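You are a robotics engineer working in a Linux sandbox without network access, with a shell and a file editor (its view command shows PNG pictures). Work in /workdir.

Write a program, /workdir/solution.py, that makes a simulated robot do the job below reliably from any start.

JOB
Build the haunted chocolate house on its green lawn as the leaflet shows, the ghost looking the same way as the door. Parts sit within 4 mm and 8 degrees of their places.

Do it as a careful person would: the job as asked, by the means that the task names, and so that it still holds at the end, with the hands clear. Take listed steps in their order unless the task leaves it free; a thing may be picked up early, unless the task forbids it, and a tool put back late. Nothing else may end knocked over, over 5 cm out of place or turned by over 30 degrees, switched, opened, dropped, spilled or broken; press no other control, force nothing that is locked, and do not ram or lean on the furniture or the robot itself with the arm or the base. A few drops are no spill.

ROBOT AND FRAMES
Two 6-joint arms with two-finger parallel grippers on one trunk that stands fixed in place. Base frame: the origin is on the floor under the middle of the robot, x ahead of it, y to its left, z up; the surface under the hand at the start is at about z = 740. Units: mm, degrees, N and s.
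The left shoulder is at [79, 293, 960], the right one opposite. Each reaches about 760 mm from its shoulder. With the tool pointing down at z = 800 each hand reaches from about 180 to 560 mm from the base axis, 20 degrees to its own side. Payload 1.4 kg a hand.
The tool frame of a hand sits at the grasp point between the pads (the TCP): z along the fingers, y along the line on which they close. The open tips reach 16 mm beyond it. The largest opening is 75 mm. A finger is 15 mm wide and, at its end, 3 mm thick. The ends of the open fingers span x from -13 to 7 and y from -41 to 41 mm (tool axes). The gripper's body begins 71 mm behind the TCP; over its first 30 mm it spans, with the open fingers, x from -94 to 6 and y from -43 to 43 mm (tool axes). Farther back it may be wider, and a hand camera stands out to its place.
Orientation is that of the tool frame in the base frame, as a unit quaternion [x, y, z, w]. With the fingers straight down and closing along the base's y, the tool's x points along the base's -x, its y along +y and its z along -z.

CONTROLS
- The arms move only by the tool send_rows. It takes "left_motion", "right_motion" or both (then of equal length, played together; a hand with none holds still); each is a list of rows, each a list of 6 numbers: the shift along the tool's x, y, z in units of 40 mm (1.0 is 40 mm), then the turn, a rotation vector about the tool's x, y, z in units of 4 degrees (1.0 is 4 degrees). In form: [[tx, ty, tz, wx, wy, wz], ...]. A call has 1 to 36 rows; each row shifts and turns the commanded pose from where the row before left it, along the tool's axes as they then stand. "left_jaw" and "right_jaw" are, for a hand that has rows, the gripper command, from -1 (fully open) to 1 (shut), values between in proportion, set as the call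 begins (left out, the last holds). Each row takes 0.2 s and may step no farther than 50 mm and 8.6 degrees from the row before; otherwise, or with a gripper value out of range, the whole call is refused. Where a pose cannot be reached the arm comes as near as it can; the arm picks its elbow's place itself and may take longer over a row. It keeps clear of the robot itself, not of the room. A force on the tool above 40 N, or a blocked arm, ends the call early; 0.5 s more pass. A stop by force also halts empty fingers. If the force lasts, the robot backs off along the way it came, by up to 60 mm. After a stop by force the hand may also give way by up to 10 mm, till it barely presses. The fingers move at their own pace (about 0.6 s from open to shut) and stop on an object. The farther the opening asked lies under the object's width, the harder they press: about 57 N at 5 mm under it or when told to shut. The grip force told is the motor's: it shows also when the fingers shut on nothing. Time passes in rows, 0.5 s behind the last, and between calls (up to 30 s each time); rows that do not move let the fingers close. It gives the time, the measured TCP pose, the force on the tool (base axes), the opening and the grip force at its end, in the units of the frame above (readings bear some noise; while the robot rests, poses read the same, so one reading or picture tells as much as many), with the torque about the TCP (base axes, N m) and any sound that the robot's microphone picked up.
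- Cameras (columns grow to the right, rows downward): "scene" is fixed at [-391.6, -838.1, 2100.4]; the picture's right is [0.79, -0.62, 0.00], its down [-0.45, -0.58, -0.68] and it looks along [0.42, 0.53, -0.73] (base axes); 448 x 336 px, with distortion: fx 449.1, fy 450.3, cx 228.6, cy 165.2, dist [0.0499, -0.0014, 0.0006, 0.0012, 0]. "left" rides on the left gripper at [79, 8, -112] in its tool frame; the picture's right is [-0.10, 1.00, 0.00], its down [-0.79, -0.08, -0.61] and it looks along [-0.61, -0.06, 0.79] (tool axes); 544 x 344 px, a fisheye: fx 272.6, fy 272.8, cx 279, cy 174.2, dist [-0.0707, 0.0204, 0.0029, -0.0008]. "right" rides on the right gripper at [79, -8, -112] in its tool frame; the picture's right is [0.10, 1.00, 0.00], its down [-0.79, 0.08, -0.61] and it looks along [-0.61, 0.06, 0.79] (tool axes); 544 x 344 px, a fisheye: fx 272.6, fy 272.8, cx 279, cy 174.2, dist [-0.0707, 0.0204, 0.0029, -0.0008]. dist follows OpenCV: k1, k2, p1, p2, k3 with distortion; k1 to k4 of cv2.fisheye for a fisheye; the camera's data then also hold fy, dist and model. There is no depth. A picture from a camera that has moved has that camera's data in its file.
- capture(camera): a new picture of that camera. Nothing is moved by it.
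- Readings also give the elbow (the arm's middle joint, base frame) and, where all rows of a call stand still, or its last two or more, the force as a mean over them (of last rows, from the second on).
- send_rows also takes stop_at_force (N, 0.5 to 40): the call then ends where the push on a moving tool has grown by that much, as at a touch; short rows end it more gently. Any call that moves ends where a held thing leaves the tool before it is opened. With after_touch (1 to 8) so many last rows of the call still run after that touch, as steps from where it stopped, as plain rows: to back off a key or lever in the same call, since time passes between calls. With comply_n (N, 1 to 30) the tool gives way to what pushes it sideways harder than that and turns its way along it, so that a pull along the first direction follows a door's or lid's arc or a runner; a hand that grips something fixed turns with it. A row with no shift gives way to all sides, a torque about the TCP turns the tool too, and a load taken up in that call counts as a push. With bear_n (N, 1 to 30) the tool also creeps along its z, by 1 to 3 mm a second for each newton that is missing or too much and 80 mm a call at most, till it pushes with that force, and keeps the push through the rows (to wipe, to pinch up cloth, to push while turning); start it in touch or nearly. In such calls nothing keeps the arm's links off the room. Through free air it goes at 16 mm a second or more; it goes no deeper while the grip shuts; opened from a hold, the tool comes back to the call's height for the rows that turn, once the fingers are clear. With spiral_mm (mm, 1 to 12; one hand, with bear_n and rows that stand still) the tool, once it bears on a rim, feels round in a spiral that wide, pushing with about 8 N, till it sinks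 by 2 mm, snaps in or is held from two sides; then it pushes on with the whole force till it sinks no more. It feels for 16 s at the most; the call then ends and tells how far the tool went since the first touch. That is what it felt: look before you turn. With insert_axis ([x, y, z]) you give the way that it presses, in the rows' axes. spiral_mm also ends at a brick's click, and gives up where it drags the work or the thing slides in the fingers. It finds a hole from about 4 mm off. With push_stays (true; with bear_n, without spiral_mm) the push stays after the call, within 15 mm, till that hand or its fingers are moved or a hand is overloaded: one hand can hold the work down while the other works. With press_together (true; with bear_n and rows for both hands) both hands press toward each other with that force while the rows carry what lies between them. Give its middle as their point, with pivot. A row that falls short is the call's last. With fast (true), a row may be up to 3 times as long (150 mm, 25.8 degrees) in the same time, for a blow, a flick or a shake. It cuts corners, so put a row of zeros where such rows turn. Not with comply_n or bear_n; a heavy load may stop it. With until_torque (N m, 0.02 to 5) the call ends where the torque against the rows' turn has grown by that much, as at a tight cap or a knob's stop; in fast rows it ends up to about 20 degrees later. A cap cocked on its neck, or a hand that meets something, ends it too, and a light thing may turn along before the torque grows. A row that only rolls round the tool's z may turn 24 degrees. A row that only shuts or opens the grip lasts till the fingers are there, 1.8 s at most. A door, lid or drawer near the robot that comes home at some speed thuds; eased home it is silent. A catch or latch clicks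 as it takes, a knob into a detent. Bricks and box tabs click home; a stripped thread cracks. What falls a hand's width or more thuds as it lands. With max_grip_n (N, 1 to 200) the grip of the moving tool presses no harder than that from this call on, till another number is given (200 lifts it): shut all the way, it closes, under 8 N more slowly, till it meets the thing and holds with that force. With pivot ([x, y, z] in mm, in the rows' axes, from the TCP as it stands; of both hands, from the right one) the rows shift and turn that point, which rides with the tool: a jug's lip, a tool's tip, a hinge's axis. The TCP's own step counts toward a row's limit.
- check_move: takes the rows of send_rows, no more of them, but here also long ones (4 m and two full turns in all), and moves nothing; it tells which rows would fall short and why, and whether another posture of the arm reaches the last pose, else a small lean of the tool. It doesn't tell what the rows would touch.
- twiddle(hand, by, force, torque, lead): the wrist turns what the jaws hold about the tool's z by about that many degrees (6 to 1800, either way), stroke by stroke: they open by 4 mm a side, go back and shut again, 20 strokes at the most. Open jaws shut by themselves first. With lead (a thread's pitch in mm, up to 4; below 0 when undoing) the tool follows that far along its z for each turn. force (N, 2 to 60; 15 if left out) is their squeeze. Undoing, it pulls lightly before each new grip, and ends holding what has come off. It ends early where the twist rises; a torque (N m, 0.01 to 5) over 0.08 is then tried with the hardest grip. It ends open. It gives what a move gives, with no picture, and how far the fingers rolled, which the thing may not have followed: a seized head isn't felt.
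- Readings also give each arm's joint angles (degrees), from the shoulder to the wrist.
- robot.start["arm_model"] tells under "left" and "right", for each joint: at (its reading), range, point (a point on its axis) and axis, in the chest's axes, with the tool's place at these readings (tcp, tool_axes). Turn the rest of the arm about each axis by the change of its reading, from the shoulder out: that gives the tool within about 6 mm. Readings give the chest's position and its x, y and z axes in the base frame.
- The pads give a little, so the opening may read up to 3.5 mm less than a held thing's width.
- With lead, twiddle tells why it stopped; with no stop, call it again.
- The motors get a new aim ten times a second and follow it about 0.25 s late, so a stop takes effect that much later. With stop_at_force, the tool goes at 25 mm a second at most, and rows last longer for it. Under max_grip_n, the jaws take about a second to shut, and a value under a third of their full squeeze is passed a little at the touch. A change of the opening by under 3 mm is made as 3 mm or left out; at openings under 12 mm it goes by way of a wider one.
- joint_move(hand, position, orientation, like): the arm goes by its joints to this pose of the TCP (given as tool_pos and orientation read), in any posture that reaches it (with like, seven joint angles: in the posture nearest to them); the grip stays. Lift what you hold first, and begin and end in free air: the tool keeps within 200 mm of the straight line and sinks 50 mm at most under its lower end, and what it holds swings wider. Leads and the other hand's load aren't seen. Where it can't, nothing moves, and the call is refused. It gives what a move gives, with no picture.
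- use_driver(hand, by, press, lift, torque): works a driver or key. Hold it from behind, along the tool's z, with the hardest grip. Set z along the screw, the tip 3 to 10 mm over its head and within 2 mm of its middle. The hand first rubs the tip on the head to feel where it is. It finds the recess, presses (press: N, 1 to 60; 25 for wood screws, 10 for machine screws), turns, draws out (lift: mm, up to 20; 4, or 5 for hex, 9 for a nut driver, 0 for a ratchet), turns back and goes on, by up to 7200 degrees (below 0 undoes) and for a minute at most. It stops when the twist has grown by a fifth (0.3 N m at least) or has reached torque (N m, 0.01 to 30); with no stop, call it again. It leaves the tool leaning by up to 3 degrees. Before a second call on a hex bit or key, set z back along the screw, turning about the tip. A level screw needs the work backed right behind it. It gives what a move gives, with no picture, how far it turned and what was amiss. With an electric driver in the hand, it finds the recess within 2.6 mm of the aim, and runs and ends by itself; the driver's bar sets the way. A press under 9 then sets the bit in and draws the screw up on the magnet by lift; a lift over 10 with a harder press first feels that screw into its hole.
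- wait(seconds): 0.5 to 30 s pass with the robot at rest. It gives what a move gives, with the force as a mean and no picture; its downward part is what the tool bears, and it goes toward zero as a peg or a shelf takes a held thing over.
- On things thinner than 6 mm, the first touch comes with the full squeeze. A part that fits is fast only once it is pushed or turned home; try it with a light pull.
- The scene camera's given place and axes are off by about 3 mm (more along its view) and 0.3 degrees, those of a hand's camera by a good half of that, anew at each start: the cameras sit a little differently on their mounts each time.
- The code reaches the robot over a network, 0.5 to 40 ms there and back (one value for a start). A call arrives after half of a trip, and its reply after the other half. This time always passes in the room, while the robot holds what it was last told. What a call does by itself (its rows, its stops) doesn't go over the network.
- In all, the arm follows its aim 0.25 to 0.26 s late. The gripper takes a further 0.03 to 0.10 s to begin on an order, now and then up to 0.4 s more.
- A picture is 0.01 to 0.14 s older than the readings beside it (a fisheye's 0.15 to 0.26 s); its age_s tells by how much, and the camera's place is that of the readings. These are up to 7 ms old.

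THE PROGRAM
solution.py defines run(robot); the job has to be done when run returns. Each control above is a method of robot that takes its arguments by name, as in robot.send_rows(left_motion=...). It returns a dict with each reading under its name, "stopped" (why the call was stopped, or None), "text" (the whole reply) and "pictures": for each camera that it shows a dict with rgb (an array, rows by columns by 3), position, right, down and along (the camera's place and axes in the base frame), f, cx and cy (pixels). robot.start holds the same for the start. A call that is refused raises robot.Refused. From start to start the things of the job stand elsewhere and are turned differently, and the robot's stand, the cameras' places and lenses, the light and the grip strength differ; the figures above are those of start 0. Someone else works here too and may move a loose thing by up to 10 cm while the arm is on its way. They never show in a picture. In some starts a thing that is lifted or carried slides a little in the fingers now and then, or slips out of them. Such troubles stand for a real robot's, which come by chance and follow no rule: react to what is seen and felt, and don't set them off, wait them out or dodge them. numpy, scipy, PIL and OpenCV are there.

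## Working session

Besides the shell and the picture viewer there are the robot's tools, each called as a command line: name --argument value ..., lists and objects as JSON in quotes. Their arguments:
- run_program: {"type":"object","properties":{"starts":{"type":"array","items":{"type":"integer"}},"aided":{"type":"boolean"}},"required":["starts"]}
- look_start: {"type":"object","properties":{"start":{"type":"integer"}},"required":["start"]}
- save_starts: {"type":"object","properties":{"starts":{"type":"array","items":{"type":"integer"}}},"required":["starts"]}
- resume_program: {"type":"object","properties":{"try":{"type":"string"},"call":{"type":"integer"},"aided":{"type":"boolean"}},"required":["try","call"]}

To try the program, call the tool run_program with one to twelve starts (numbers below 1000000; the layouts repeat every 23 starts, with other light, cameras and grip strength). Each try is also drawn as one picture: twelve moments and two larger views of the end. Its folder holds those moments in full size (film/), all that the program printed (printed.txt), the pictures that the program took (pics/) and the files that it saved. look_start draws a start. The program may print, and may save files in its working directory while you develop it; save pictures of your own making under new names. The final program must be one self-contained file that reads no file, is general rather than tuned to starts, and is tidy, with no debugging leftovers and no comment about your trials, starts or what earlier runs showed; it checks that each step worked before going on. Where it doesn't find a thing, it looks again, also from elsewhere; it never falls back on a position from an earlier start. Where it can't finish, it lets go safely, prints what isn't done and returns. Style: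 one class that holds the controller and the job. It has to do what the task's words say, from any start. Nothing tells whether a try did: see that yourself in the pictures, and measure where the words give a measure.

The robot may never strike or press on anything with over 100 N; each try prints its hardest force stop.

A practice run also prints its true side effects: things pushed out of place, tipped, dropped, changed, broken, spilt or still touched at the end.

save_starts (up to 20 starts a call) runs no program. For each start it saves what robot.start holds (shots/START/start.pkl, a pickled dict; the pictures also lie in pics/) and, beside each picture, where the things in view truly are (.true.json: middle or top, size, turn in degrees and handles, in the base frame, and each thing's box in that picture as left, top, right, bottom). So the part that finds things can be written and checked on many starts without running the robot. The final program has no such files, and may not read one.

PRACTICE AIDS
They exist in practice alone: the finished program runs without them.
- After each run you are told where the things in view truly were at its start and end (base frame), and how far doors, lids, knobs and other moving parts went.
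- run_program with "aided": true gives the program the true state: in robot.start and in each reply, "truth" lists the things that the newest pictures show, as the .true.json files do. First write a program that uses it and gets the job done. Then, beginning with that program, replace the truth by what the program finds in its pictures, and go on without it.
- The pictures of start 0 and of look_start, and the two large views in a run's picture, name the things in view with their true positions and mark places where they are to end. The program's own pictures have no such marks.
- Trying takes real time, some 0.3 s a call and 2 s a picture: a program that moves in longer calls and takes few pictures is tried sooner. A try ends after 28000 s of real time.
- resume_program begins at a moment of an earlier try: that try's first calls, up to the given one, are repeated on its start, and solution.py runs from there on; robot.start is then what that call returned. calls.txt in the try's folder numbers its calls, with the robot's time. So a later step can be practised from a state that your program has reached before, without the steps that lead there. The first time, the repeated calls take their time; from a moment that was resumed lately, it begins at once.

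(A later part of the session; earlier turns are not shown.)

```bash
cd /workdir && grep -n "gable" src/p1.py; sed -n '/^def gable/,/^def /p' src/p1.py | head -40; python3 slip.py 025 026 027 028 2>&1 | grep -v "^  " | awk '{print $1,$2,$3,$4}' | tr '\n' ';'
```

```text
309:    'moon gable': model(*GABLE, marks=[(plate(arc(20, 64, range(-90, 91, 18)), -4.6, 4.6), 'cream')]),
310:    'door gable': model(*GABLE, marks=[window(-35.5, 31, 56), window(35.5, 31, 56), window(0, 69, 92),
026_start4 168 spire grip;027_start43 201 roof grip;028_start48 300 tower grip;028_start54 483 ghost grip;028_start62 205 moon gable;028_start62 346 moon gable;028_start62 378 moon gable;028_start62 446 moon gable;028_start62 601 moon gable;028_start67 397 tower grip;028_start67 479 tower grip;
```

```bash
cd /workdir && for r in runs/02[5-8]*; do if grep -q "RESCUE .*gable" $r/log.txt 2>/dev/null; then echo "$r: $(grep -E 'TAKE.*gable.*pinch|Trouble.*gable|PLACED.*gable' $r/log.txt | sed -E 's/ +/ /g; s/\[ /[/g; s/^\[([0-9]+) [0-9.]+\]/\1/; s/Trouble: the //; s/(moon|door) gable//; s/\.[0-9]+//g; s/ cost.*//' | cut -c1-70 | head -12| tr '\n' ';')"; fi; done | cut -c1-700
```

```text
runs/026_start10:  slipped out;75 TAKE  left lean -170 [-42. 0. 24.] w 8 gap 32 pinch;146 PLACED  [-0 -0. -0 0 -0 -0] True; slipped out;216 PLACED  [-0 0 -0 0 -0 0] True;
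runs/026_start2:  slipped out; is not to be seen;Trouble: no hand can pick up the ;Trouble: no hand can pick up the ;Trouble: no hand can pick up the ;Trouble: no hand can bring the  to its place;Trouble: no hand can bring the  to its place;Trouble: no hand can bring the  to its place;Trouble: no hand can bring the  to its place;Trouble: no hand can bring the  to its place;Trouble: no hand can bring the  to its place;Trouble: no hand can bring the  to its place;
runs/026_start6:  slipped out;74 TAKE  left lean 86 [46 13 40] w 61 gap 71 pinch sink; is not where it was;Trouble: no hand can pick up the ;Trouble: no hand can pick up the ;Trouble: no hand can pick up the ;Trouble: no hand can pick up the ;Trouble: no hand can pick up the ;Trouble: no hand can pick up the ;Trouble: no hand can pick up the ;Trouble: no hand can pick up the ; slipped out;
runs/028_start62:  slipped out;223 TAKE  right lean 91 [-57 16 38] w 61 gap 75 pinch sink;fingers missed the ;241 TAKE  right lean -91 [-57 17 38] w 61 gap 67 pinch sink; is not where it was;263 TAKE  left lean 91 [-57 15 38] w 61 gap 75 pinch sink;fingers missed the ;279 TAKE  right lean -91 [-57 18 38] w 61 gap 67 pinch sink; is not where it was;302 TAKE  right lean -92 [-60 16 38] w 61 gap 75 pinch sink;fingers missed the ;314 TAKE  right lean -92 [-60 16 38] w 61 gap 75 pinch sink;
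```

```bash
cd /workdir && grep -n "^GABLE" -A4 src/p1.py; awk '/TAKE moon.*pinch/{print; on=1; next} on && /play . 1 gap|STOP|Trouble/{print} /RESCUE|FIND/{on=0}' runs/028_start62/log.txt | sed -E 's/ +/ /g; s/\[ /[/g' | cut -c1-150 | head -60
```

```text
297:GABLE = (plate([(55, 9.5), (55, 68), (0, 118)]), 'brown'), tab(40)
298-MODELS = {
299-    'lawn': model(
300-        (box((-140, 140), (-100, 100), (0, 6)), 'grey'), (box((-125, 125), (-85, 85), (6, 15.98)), 'moss'),
301-        marks=[(box((-125, 125), (-85, 85), (15.9, 16)), 'green'),
[223 340.3] TAKE moon gable right lean 91 [-57.5 16.7 38.6] w 61.3 gap 75.0 pinch sink cost 16.6
[239 361.2] play r 1 gap 0.0 lag [1.9 0.4 0.5] [0.5 0.1 -0.4] F [-0.3, 0.1, -0.2] 
[240 362.3] play r 1 gap 73.6 lag [-10.3 -28.9 10.7] [-7.5 0.5 -0.1] F [-8.0, -4.9, 19.6] 
Trouble: the fingers missed the moon gable
[241 363.8] TAKE moon gable right lean -91 [-57.7 17.5 38.6] w 61.3 gap 67.3 pinch sink cost 11.9
Trouble: the moon gable is not where it was
[263 400.5] TAKE moon gable left lean 91 [-57.4 15.8 38.6] w 61.3 gap 75.0 pinch sink cost 15.9
[277 429.2] play l 1 gap 0.0 lag [5.8 -4.6 8.4] [-0.9 1.8 -0.1] F [-0.2, 0.9, 6.1] 
[278 430.3] play l 1 gap 74.7 lag [3.3 -15.6 9.8] [-3.6 0.6 0.4] F [-1.4, -3.5, 5.1] 
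Trouble: the fingers missed the moon gable
[279 431.4] TAKE moon gable right lean -91 [-57.8 18.9 38.5] w 61.3 gap 67.3 pinch sink cost 12.1
Trouble: the moon gable is not where it was
[302 473.3] TAKE moon gable right lean -92 [-60.5 16.5 38.1] w 61.3 gap 75.0 pinch sink cost 12.5
[312 488.6] play r 1 gap 41.4 lag [1. 0.5 0.5] [-0.1 -0.2 0.1] F [0.0, -0.2, 1.5] 
[313 489.5] play r 1 gap 74.7 lag [1.2 -6.6 1.8] [2. 0.1 -0.6] F [0.5, -3.2, 6.7] 
Trouble: the fingers missed the moon gable
[314 490.4] TAKE moon gable right lean -92 [-60.6 16.7 38.1] w 61.3 gap 75.0 pinch sink cost 12.5
Trouble: the moon gable is not where it was
[336 523.8] TAKE moon gable right lean -92 [-60.4 16.2 38.2] w 61.3 gap 75.0 pinch sink cost 12.9
[346 538.2] STOP right [-0.4, 0.1, 0.6] [23.4, 24.8, 0.0, 132.5, 9.3, 91.4, 4.5] stopped in row 1 (right hand): the held thing left the tool; the comm
Trouble: the arm was stopped
[346 538.2] TAKE moon gable right lean -91 [-57.6 17.2 38.6] w 61.3 gap 75.0 pinch sink cost 12.1
Trouble: the moon gable is not where it was
[368 571.0] TAKE moon gable right lean -92 [-60.6 16.6 38.1] w 61.3 gap 75.0 pinch sink cost 12.8
[378 586.8] STOP right [-0.5, -0.1, 0.1] [19.5, 26.4, 0.0, 129.6, 11.4, 85.1, -15.2] stopped in row 1 (right hand): the held thing left the tool; the 
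Trouble: the arm was stopped
[378 586.8] TAKE moon gable right lean -92 [-60.7 17. 38.1] w 61.3 gap 75.0 pinch sink cost 12.7
Trouble: the moon gable is not where it was
[400 621.0] TAKE moon gable right lean -92 [58.8 -17. 38.4] w 61.3 gap 67.3 pinch sink cost 12.4
[410 638.7] play r 1 gap 0.4 lag [-0.9 -0. -0.3] [-0.3 0.2 -0.1] F [0.1, 0.5, 1.1] 
[411 639.8] play r 1 gap 67.0 lag [2.1 0.1 0.2] [0.3 0.1 -0.4] F [-0.5, -0.1, 0.1] 
Trouble: the fingers missed the moon gable
[411 639.8] TAKE moon gable right lean 89 [-52.9 -16.7 39.2] w 61.3 gap 75.0 pinch sink cost 13.6
Trouble: the moon gable is not where it was
[436 685.7] TAKE moon gable right lean -92 [-60.6 16.6 38.1] w 61.3 gap 75.0 pinch sink cost 12.6
[446 699.9] STOP right [-1.1, 0.2, -0.3] [14.5, 38.0, 0.0, 107.9, 29.6, 74.3, -60.2] stopped in row 1 (right hand): the held thing left the tool; the 
Trouble: the arm was stopped
[446 699.9] TAKE moon gable right lean -92 [-60.7 17.1 38.1] w 61.3 gap 75.0 pinch sink cost 12.4
Trouble: the moon gable is not where it was
[468 735.4] TAKE moon gable right lean 90 [-54.7 16. 39. ] w 61.3 gap 67.3 pinch sink cost 11.3
[490 765.5] play r 1 gap 0.0 lag [-15.3 -5.3 4.2] [3.5 -0.2 -1.5] F [-2.6, -2.9, 10.4] 
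[491 767.1] STOP right [5.5, 0.8, 3.6] [11.6, 42.5, 0.0, 99.8, 36.5, 93.0, 90.8] None
Trouble: the arm was stopped
[491 767.1] TAKE moon gable right lean 90 [-54.5 20.8 39. ] w 61.3 gap 67.3 pinch sink cost 10.6
[505 784.4] play r 1 gap 0.0 lag [-4.7 -6.1 -1.9] [1.4 -1.4 -0.5] F [-0.5, -1.2, 0.6] 
[506 785.5] play r 1 gap 67.0 lag [5.1 -0.5 0.6] [-0.6 -0.4 0.4] F [0.5, -0.2, 0.9] 
Trouble: the fingers missed the moon gable
[545 862.1] TAKE moon gable right lean 89 [52.9 -16.2 39.2] w 61.3 gap 75.0 pinch sink cost 11.2
[558 883.6] play r 1 gap 0.0 lag [-1. -5.3 0.1] [0.1 -1.3 -0.1] F [0.3, -0.8, 4.7] 
[559 884.7] play r 1 gap 74.7 lag [19. 3.3 3.3] [-4.6 -1. 1.5] F [3.7, 1.2, 5.2] 
Trouble: the fingers missed the moon gable
[560 886.0] TAKE moon gable right lean 90 [55.7 -16.1 38.8] w 61.3 gap 75.0 pinch sink cost 11.5
Trouble: the moon gable is not where it was
[582 921.5] TAKE moon gable right lean -91 [57.5 16.6 38.6] w 61.3 gap 67.3 pinch sink cost 10.2
[601 947.4] STOP right [-1.9, 0.2, 0.8] [30.9, 51.1, 0.0, 82.5, 48.7, 96.8, 73.2] stopped in row 1 (right hand): the held thing left the tool; the com
Trouble: the arm was stopped
[601 947.4] TAKE moon gable right lean -91 [57.6 17.1 38.6] w 61.3 gap 71.3 pinch sink cost 9.9
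Trouble: the moon gable is not where it was
[623 982.8] TAKE moon gable right lean 90 [-54.6 16.9 39. ] w 61.3 gap 67.3 pinch sink cost 10.2
[633 1002.8] play r 1 gap 0.0 lag [-12. -3.5 2.1] [2.9 0.1 -0.9] F [-3.9, -2.3, 5.1] 
```

```bash
cd /workdir && ls runs/028_start62/pics | sed -n 60,75p; cat montage.py | head -20; cat zo.py | head -20
```

```text
113_right.png
114_left.json
114_left.png
118_right.json
118_right.png
119_left.json
119_left.png
122_right.json
122_right.png
123_left.json
123_left.png
129_right.json
129_right.png
134_left.json
134_left.png
137_left.json
import sys,pickle,numpy as np,cv2
def mont(ims,cols,scale=1):
    ims=[cv2.resize(i,None,fx=scale,fy=scale,interpolation=cv2.INTER_CUBIC) for i in ims]
    h=max(i.shape[0] for i in ims);w=max(i.shape[1] for i in ims)
    rows=(len(ims)+cols-1)//cols
    o=np.zeros((rows*h,cols*w,3),np.uint8)
    for k,i in enumerate(ims):
        o[k//cols*h:k//cols*h+i.shape[0],k%cols*w:k%cols*w+i.shape[1]]=i
    return o
if __name__=='__main__':
    for name,r in (('a',range(0,12)),('b',range(12,23))):
        ims=[]
        for s in r:
            try: d=pickle.load(open(f'shots/{s}/start.pkl','rb'))
            except Exception as e: print(e);continue
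            im=d['pictures']['scene']['rgb'][:,:,::-1].copy()
            cv2.putText(im,str(s),(5,20),0,0.7,(0,255,255),2)
            ims.append(im)
        if ims: cv2.imwrite(f'v/scene_{name}.png',mont(ims,4))
# zoom on the held thing: zo.py HALF RUN:n,n  (overlay of last fit)
from lk import *
Dev.say=lambda *a:None
half=int(sys.argv[1]);ims=[]
for spec in sys.argv[2:]:
  run,ns=spec.split(':')
  for n in map(int,ns.split(',')):
    b,arm=load(run,n);b.resting=True;th=b.holder().held;seat=lambda:as_step(between(b.place(b.aim[0])@b.aim[1],b.place(th)))
    s0=seat();view=Builder.look(b,arm,trusting=arm is not b.watcher and bool(os.environ.get('TR')));print(n,s0,seat(),th.support,th.shown)
    c=to_pixels(view.lens,apply(between(b.place(arm.camera),b.place(th)),th.shape.middle*[1,1,.6]))[0].astype(int);k=round(220/half)
    view.fits=[f for f in view.fits if th.number in f[0].owner][-1:]+[f for f in view.fits if b.lawn.number in f[0].owner][-1:]
    im=np.pad(draw(view,k),((half*k,half*k),(half*k,half*k),(0,0)))[c[1]*k:(c[1]+2*half)*k,c[0]*k:(c[0]+2*half)*k];ims.append(cv2.resize(im,(440,440)))
c=min(len(ims),3);ims+=[ims[0]*0]*(-len(ims)%c)
cv2.imwrite('/tmp/m.png',np.vstack([np.hstack(ims[k:k+c]) for k in range(0,len(ims),c)]))
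```

```bash
cd /workdir && awk -F'[][ ]+' '($2>=277 && $2<=400) || /Trouble/' runs/028_start67/log.txt | grep -v "look [lr]" | sed -E 's/ +/ /g; s/\[ /[/g' | cut -c1-160 | head -75
```

```text
[279 406.2] play l 5 gap 43.0 lag [0.2 0.2 -0.4] [-0.1 0.1 -0.1] F [-0.4, -0.4, 0.2] 
[282 409.3] play l 6 gap 43.0 lag [-0. 0.7 0.8] [-0.1 -0.1 -0.1] F [-0.7, 0.4, 0.7] 
[285 412.3] play l 1 gap 19.4 lag [-0.4 -0.1 0.6] [0.2 -0. 0.3] F [-0.3, 0.5, 2.6] 
[286 414.9] play l 10 gap 19.4 lag [0.4 -0.5 -1.7] [0. 0.1 0.3] F [-1.1, 0.7, -2.7] 
[287 415.8] play l 2 gap 19.4 lag [0.3 -0.1 -1.2] [0.3 0.2 0.2] F [0.9, -0.4, -2.1] 
[288 421.2] play r 24 gap 74.9 lag [-0.3 1.1 2.1] [0.5 -0.2 0.1] F [-0.9, -0.5, -0.2] 
[288 421.2] watch from 350 side 0.81 up 0.38 5.9s
[290 422.2] in hand [-0. 0. -0.5 -0.2 0.2 -0.6]
[291 422.2] in hand [0.3 -0.1 -0.3 -0.4 -0.1 -0.1]
[291 422.2] SET DOWN roof
[292 424.9] play l 8 gap 19.4 lag [0.6 -0. 1.1] [-0.1 0.2 -0.2] F [-0.3, 0.3, -1.6] 
[294 426.0] in hand [0.4 -0.1 -0.2 -0.4 0.1 -0.1] to seat [-0.5 0.7 14.5 0.4 -0. 0.1]
[295 426.0] in hand [0.4 -0.1 -0.6 -0.4 -0.1 -0. ] to seat [-0.5 0.5 14.7 0.2 0. -0. ]
[296 427.8] play l 3 gap 19.4 lag [-0.2 0.3 0.8] [0.2 0.1 -0.1] F [0.1, 0.0, -0.4] 
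[298 428.8] in hand [0.4 -0.1 -0.7 -0.4 0.2 0. ] to seat [0.4 0.7 5. 0.5 0.1 0. ]
[299 428.8] in hand [0.5 -0.1 -0.9 -0.4 0. 0. ] to seat [0.2 0.7 5.2 0.3 0. -0.1]
[300 431.0] play l 5 gap 19.4 lag [-1.7 -0.7 1.7] [0.2 0.1 0.4] F [0.0, 1.1, 2.0] 
[301 431.7] play l 1 gap 19.4 lag [-0.9 -1.2 0.4] [0.1 -0.1 -0. ] F [-0.5, 1.3, 1.5] 
[302 432.6] play l 1 gap 43.4 lag [-0.8 -1.1 0.5] [0.1 0. -0. ] F [-0.1, 0.6, -1.1] 
[303 434.6] play l 7 gap 43.4 lag [-0.8 -0.8 -0.8] [0.1 0. -0. ] F [0.3, 0.6, -0.5] 
[305 435.6] inspected roof:79/98
[305 435.6] PLACED roof [-0.4 2.1 -0.4 0.5 0.3 0. ] True
[305 435.6] truth purple roof [-24.4 20.9 112. ] 0.0 [806.0, 898.0]
[305 435.6] TAKE tower right lean -32 [0. 0. 100.] w 40 gap 64.0 cost 6.8
[306 439.4] play l 13 gap 43.4 lag [0.8 0.9 2. ] [-0.3 -0.2 -0. ] F [0.0, 0.4, 0.5] 
[307 442.6] play r 13 gap 64.8 lag [-0.1 0.3 -2.8] [-0.4 -0.2 0. ] F [0.8, 0.7, 0.4] 
[310 445.6] play r 5 gap 64.8 lag [1. 0.6 -1.2] [-0.1 -0.5 0. ] F [-0.6, -0.7, 0.3] 
[313 448.9] play r 7 gap 64.8 lag [1.1 0.8 -1.1] [0.4 -0.1 0.1] F [0.4, -0.7, 0.8] 
[316 452.2] play r 1 gap 38.4 lag [0.9 0.5 -1.6] [0.4 -0.1 0.1] F [0.7, -0.6, 1.2] 
[317 454.1] play r 7 gap 38.4 lag [0. 0.4 -3.1] [0. 0.2 0.2] F [-0.5, 0.5, -2.0] 
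[318 458.0] play r 16 gap 38.4 lag [-2.3 0.3 0.9] [0.1 0.3 -0.1] F [-1.3, 0.3, -1.0] 
[319 462.8] play l 21 gap 74.9 lag [-1.6 1.7 1.1] [0. 0.2 -0.2] F [-0.4, 0.1, -0.3] 
[319 462.8] watch from 352 side 0.77 up 0.39 7.3s
[321 463.8] in hand [0.4 -0. -2.7 0.1 0.8 0. ]
[322 463.8] in hand [0.1 0.1 -3.7 -0.2 0.5 0.2]
[322 463.8] INSERT tower
[323 467.6] play r 13 gap 38.4 lag [-0.7 -1.9 -0.9] [-0. 0.8 0.1] F [0.9, 0.5, -1.0] 
[325 468.7] in hand [0.4 0.1 -3.9 -0.2 0.2 0.2] to seat [-0.7 -1.1 15.6 4.9 -4.7 0.1]
[326 468.7] in hand [0.6 0.1 -4.2 -0.1 0.1 0.2] to seat [-0.6 -1.1 15.4 4.8 -4.6 0.2]
[327 470.4] play r 2 gap 38.4 lag [-0. 0.1 -0.3] [-0.1 -0.3 -0.1] F [-1.6, -0.4, -1.0] 
[329 471.4] in hand [0.6 0.1 -4.3 -0.1 0.2 0.2] to seat [2.3 1.9 16.6 5.3 -5.3 0.1]
[330 471.4] in hand [7.5 -0.3 3.9 -0.4 -3.4 0.3] to seat [7.1 5.7 6.6 8. -7.6 0.2]
[331 474.1] play r 6 gap 38.4 lag [1.1 0.9 1.3] [0. -0.7 0.1] F [-1.7, -0.5, -1.6] 
[333 475.1] in hand [7.5 -0.3 3.9 -0.4 -3.4 0.3] to seat [3.6 3.7 18. 5.6 -5.6 -0.1]
[334 475.1] in hand [6.9 -0.2 4.4 -0.5 -5.1 0.2] to seat [7.3 5.3 18.8 6.9 -6.7 -0.1]
[335 477.5] play r 4 gap 38.4 lag [0.2 1. 0.8] [0.1 -0.4 -0.2] F [-0.5, -1.3, -0.5] 
[337 478.5] in hand [6.9 -0.2 4.4 -0.5 -5.1 0.2] to seat [2.3 3.4 17.4 5.2 -5.5 0.1]
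[338 478.5] in hand [6.3 -0.2 4.4 -0.6 -4.9 0.2] to seat [2.7 3.3 17.8 5.1 -5.3 0. ]
[339 480.4] play r 2 gap 38.4 lag [-0.2 -0.3 -1.5] [0. 0.1 -0. ] F [0.3, 0.5, -0.8] 
[341 481.4] in hand [5.4 -0.3 1.3 -0.6 0.1 0.2] to seat [-5.6 -5.5 17.3 1.5 -1.5 -0. ]
[342 481.4] in hand [4.6 -0.5 0.4 -0.5 -0.7 0.2] to seat [-5. -4.6 18.1 1.9 -2. 0.1]
[343 485.3] play r 13 gap 38.4 lag [-0.5 -1.1 0.1] [-0.1 0.3 0.2] F [0.3, 0.0, -0.5] 
[345 486.3] in hand [4.3 -0.5 0.5 -0.5 -0.4 0.2] to seat [0.1 0.5 8.8 4.8 -4.5 0. ]
[346 486.3] in hand [7.4 -0.5 4.8 -0.5 -3.5 0.2] to seat [3.9 5.1 4. 7. -6.7 -0. ]
[347 490.4] play r 13 gap 38.4 lag [1. -0.4 1.8] [-0.3 0.1 0.3] F [-1.4, -0.8, -0.1] 
[349 491.5] in hand [7.5 -0.5 4.8 -0.5 -3.5 0.2] to seat [0.4 0.2 -0.9 0.3 0.1 -0.1]
[350 491.5] in hand [7.3 -0.5 5. -0.5 -3.1 0.2] to seat [0. -0.1 -1. 0.2 0.4 -0.2]
[351 493.2] play r 1 gap 38.4 lag [1.4 0.2 0.6] [-0.1 -0.2 0.2] F [1.7, 2.2, 1.4] 
[352 494.1] play r 1 gap 64.6 lag [2.3 0.7 1.6] [-0.2 -0.4 0.2] F [-1.0, -0.6, -0.3] 
[353 496.2] play r 8 gap 64.6 lag [2. 1.4 2.3] [-0.2 -0.6 0.1] F [-1.9, -1.2, -0.5] 
[356 502.4] play l 21 gap 74.9 lag [1.7 1. -0.4] [0.4 -0.6 0.3] F [-0.1, 0.1, 0.5] 
[357 504.4] play r 7 gap 74.9 lag [0.4 -1.1 -2.6] [-0. 0.1 0.3] F [0.0, 0.4, 0.9] 
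[360 510.3] play r 20 gap 74.9 lag [1.3 -0.7 -0.4] [-0.3 0. -0.5] F [1.4, -1.0, -0.1] 
[361 514.3] play l 17 gap 74.9 lag [-1.3 -0.9 0.6] [0.2 0.1 -0.4] F [-1.3, 0.6, -0.9] 
[364 518.2] play l 10 gap 74.9 lag [0.7 -0.1 -1. ] [0.2 0. 0.2] F [-0.4, 0.7, -1.2] 
[366 519.3] FIND tower True 0 None
[367 521.9] play l 8 gap 74.9 lag [0.1 0.5 -1.3] [0. -0.5 0.3] F [-1.5, -0.1, -0.2] 
[369 523.0] seek tower 0.19 0.16 0.21 False 0.1s
[370 526.6] play l 12 gap 74.9 lag [-1. -0.2 -1.1] [-0.2 -0.3 0.2] F [1.2, -0.6, -0.2] 
[372 527.6] seek tower 0.16 0.20 0.12 0.00 False 0.6s
[373 532.2] play l 16 gap 74.9 lag [-0. -0.7 1.7] [-0. 0.3 -0.4] F [0.9, -0.6, 0.0] 
[374 536.9] play r 21 gap 74.9 lag [0.2 1.2 2.6] [-0.2 0.1 -0.4] F [-1.0, -0.3, 0.8] 
[376 537.9] seek tower 0.21 0.18 0.23 0.12 False 0.6s
[376 537.9] colours tower 0.47 [523.2 168.7 768.7]
[377 545.4] play r 21 gap 74.9 lag [-0.8 -0.2 -0.3] [-0.2 -0.2 0.2] F [1.1, -0.3, 0.5] 
```

View /workdir/runs/028_start67/film.png

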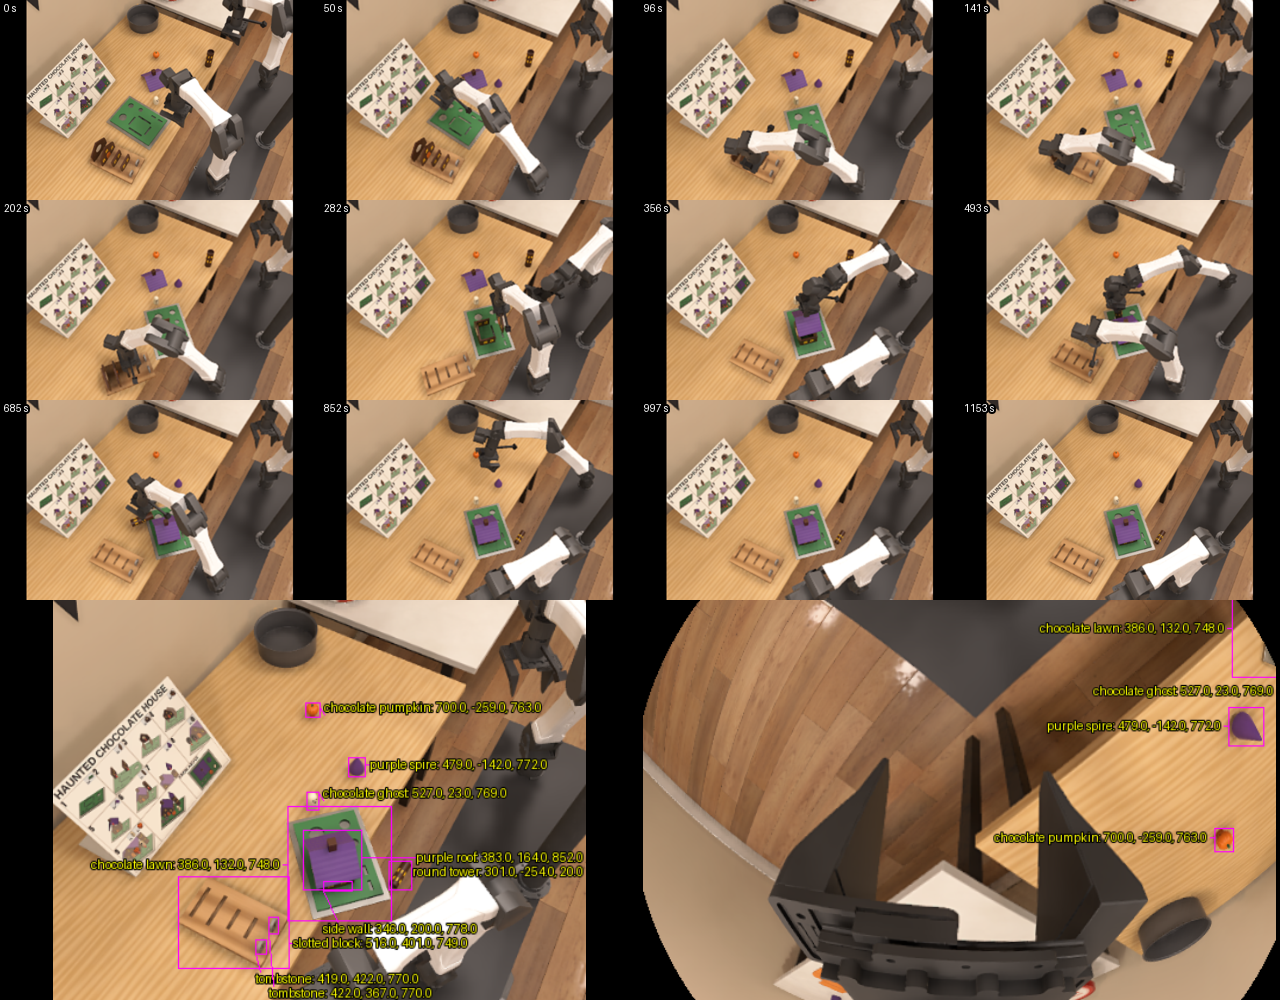

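```bash
cd /workdir && export OMP_NUM_THREADS=1 OPENBLAS_NUM_THREADS=1 && awk -F'[][ ]+' '($2>=320 && $2<=350)' runs/028_start67/log.txt | grep "look [lr]" | sed -E 's/ +/ /g; s/\[ /[/g' | cut -c1-120; python3 zo.py 70 028_start67:326,329,330,333,341,346 | cut -c1-200; python3 ii.py 028_start67 320 350 towe | cut -c1-200
```

```text
[321 463.8] look l lawn:66/139 side:60/20 door:100/5 moon:38/26 roof:78/120 towe:94/48 !ghos:7/27 pump:75/12 4.3s
[322 463.8] look r lawn:98/48 door:57/14 roof:94/126 towe:47/120 3.3s
[325 468.7] look l lawn:72/136 side:62/21 door:83/6 moon:27/22 roof:73/121 towe:76/21 !ghos:11/27 pump:83/12 3.7s
[326 468.7] look r lawn:92/78 side:54/28 door:53/109 moon:71/7 roof:84/190 towe:35/92 !ghos:98/41 2.7s
[329 471.4] look l lawn:56/133 side:75/20 door:83/6 moon:27/22 roof:72/120 towe:50/22 !ghos:9/22 pump:75/12 4.0s
[330 471.4] look r lawn:97/77 side:72/25 door:60/105 moon:71/7 roof:88/188 towe:67/85 ghos:97/39 3.0s
[333 475.1] look l lawn:56/133 side:70/20 door:83/6 moon:23/22 roof:73/121 !towe:22/27 ghos:14/21 pump:75/12 5.4s
[334 475.1] look r lawn:96/49 side:59/29 door:66/80 moon:67/6 roof:86/187 towe:66/113 ghos:97/32 4.2s
[337 478.5] look l lawn:54/133 side:68/19 door:83/6 moon:23/22 roof:73/119 towe:38/21 ghos:14/22 pump:75/12 4.2s
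[338 478.5] look r lawn:84/68 side:52/23 door:69/89 moon:60/5 roof:92/197 towe:54/114 ghos:97/34 2.9s
[341 481.4] look l lawn:63/133 side:68/19 door:83/6 moon:27/22 roof:76/120 towe:60/20 !ghos:11/27 pump:75/12 2.9s
[342 481.4] look r lawn:98/45 side:52/23 door:64/94 moon:40/5 roof:88/199 towe:46/118 !ghos:100/36 2.9s
[345 486.3] look l lawn:57/130 side:68/19 door:71/7 moon:19/21 roof:71/118 towe:71/14 !ghos:11/27 pump:75/12 5.0s
[346 486.3] look r lawn:96/53 side:63/27 door:69/100 moon:71/7 roof:86/191 towe:72/83 ghos:100/41 2.6s
[349 491.5] look l lawn:66/131 side:63/19 door:71/7 moon:24/21 roof:74/117 ghos:11/19 pump:75/12 5.0s
[350 491.5] look r lawn:86/72 side:57/35 door:66/105 moon:71/7 roof:88/204 towe:79/77 ghos:93/43 4.1s
326 [-0.7 -1.1 15.6  4.9 -4.7  0.1] [ 3.4  2.6  5.6  6.9 -6.7  0.2] 0.6987951807228916 83
329 [ 2.3  2.1 16.4  5.4 -5.3  0.2] [ 2.3  1.9 16.6  5.3 -5.3  0.1] 0.5 22
330 [ 2.3  1.9 16.6  5.3 -5.3  0.1] [ 7.1  5.7  6.6  8.  -7.6  0.2] 0.6705882352941176 85
333 [ 3.6  3.7 18.   5.6 -5.6 -0.1] [ 3.6  3.7 18.   5.6 -5.6 -0.1] 0.2222222222222222 27
341 [ 1.2  1.4 15.   5.  -5.   0. ] [-5.6 -5.5 17.3  1.5 -1.5 -0. ] 0.6 20
346 [ 0.1  0.5  8.8  4.8 -4.5  0. ] [ 3.9  5.1  4.   7.  -6.7 -0. ] 0.7228915662650602 83
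 | l L66 94/48 | r L98 47/120  INSERT tower
323 r13 F[1 0 -1] | l L72 76/21 (-0.7 -1.1 15.6 4.9 -4.7 0.1) | r L92 35/92 (-0.6 -1.1 15.4 4.8 -4.6 0.2)
327 r2 F[-2 0 -1] | l L56 50/22 (2.3 1.9 16.6 5.3 -5.3 0.1) | r L97 67/85 (7.1 5.7 6.6 8 -7.6 0.2)
331 r6 F[-2 0 -2] | l L56 22/27 (3.6 3.7 18 5.6 -5.6 -0.1) | r L96 66/113 (7.3 5.3 18.8 6.9 -6.7 -0.1)
335 r4 F[0 -1 0] | l L54 38/21 (2.3 3.4 17.4 5.2 -5.5 0.1) | r L84 54/114 (2.7 3.3 17.8 5.1 -5.3 0 )
339 r2 F[0 0 -1] | l L63 60/20 (-5.6 -5.5 17.3 1.5 -1.5 0 ) | r L98 46/118 (-5 -4.6 18.1 1.9 -2 0.1)
343 r13 F[0 0 0] | l L57 71/14 (0.1 0.5 8.8 4.8 -4.5 0 ) | r L96 72/83 (3.9 5.1 4 7 -6.7 0 )
347 r13 F[-1 -1 0] | l L66  (0.4 0.2 -0.9 0.3 0.1 -0.1) | r L86 79/77 (0 -0.1 -1 0.2 0.4 -0.2)
```

View /tmp/m.png

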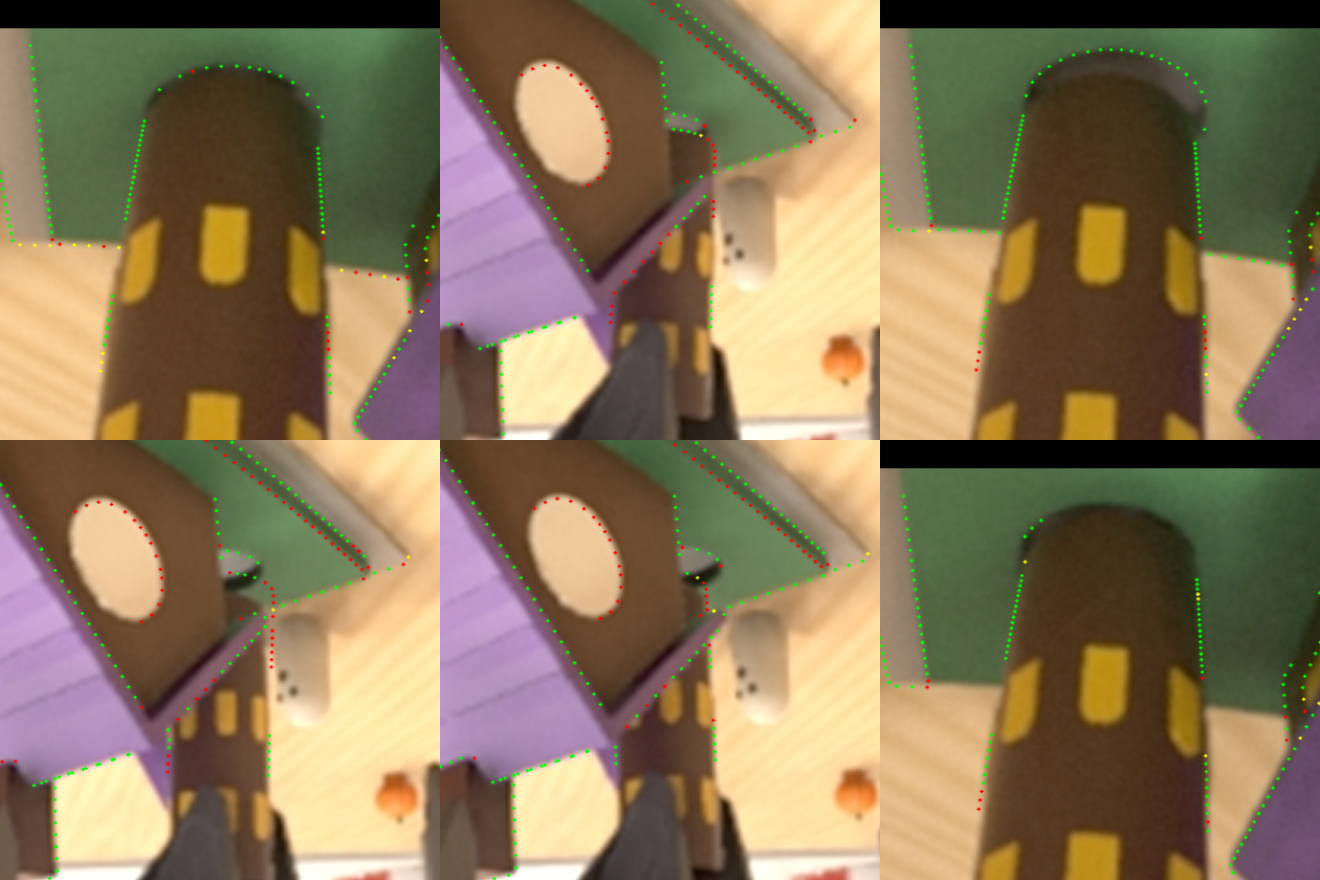

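```bash
cd /workdir && export OMP_NUM_THREADS=1 OPENBLAS_NUM_THREADS=1 && cat lk.py | head -40; python3 lk.py 028_start67 321 | cut -c1-200 | tail -20
```

```text
# offline replay of one look: python3 lk.py RUN N [x0 y0 x1 y1 scale]
import pickle,sys,json,glob
src=''.join(open(f'src/{f}.py').read() for f in ('p1','p2','p3','p4','dev'))
open('/tmp/sol_lk.py','w').write(src); exec(compile(src,'/tmp/sol_lk.py','exec'))
from PIL import Image
def pics(run): return sorted(glob.glob(f'runs/{run}/pics/*.png'),key=lambda f:int(os.path.basename(f).split('_')[0]))
def picture(run,n):
    log=pickle.load(open(f'runs/{run}/calls.pkl','rb'))
    caps=[c for c in log if c[1]=='capture']
    k=[c[0] for c in caps].index(n); cam=caps[k][2]['camera']
    files=pics(run)
    files=files[len(files)-len(caps):]
    d=json.load(open(files[k][:-4]+'.json')); d['rgb']=np.array(Image.open(files[k]).convert('RGB'))
    last=[c for c in log if c[0]<n and c[1]!='capture']
    return cam,d,(last[-1][3] if last else None),caps[k][3]
class R:
    Refused=ValueError
    def __init__(s,run,n):
        s.cam,s.pic,s.last,s.cap=picture(run,n)
        s.start=pickle.load(open('shots/19/start.pkl','rb'))
    def capture(s,camera): return dict(s.cap,pictures={camera:s.pic})
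def load(run,n):
    r=R(run,n);b=Dev(Proxy(r));b.resume(f'runs/{run}/ck{n:03d}_look.pkl');b.robot.n=n-1;b.reply=r.last or b.reply;b.checkpoint=lambda t:None
    return b,b.arms[r.cam]
if __name__=='__main__':
    run,n=sys.argv[1],int(sys.argv[2]);b,arm=load(run,n)
    os.chdir('/tmp');view=b.look(arm)
    a=[int(v) for v in sys.argv[3:]] or [0,0,544,344,2]
    k=a[4];im=draw(view,k)[a[1]*k:a[3]*k,a[0]*k:a[2]*k]
    if len(sys.argv)>3:
        view.fits=[];im=np.hstack([im,draw(view,k)[a[1]*k:a[3]*k,a[0]*k:a[2]*k]])
    cv2.imwrite('/tmp/lk.png',im)
[321 463.8]   look l lawn:66/139 side:60/20 door:100/5 moon:38/26 roof:78/120 towe:94/48 !ghos:7/27 pump:75/12 0.4s
[321 463.8]     in hand [ 0.4 -0.  -2.7  0.1  0.8  0. ]
```

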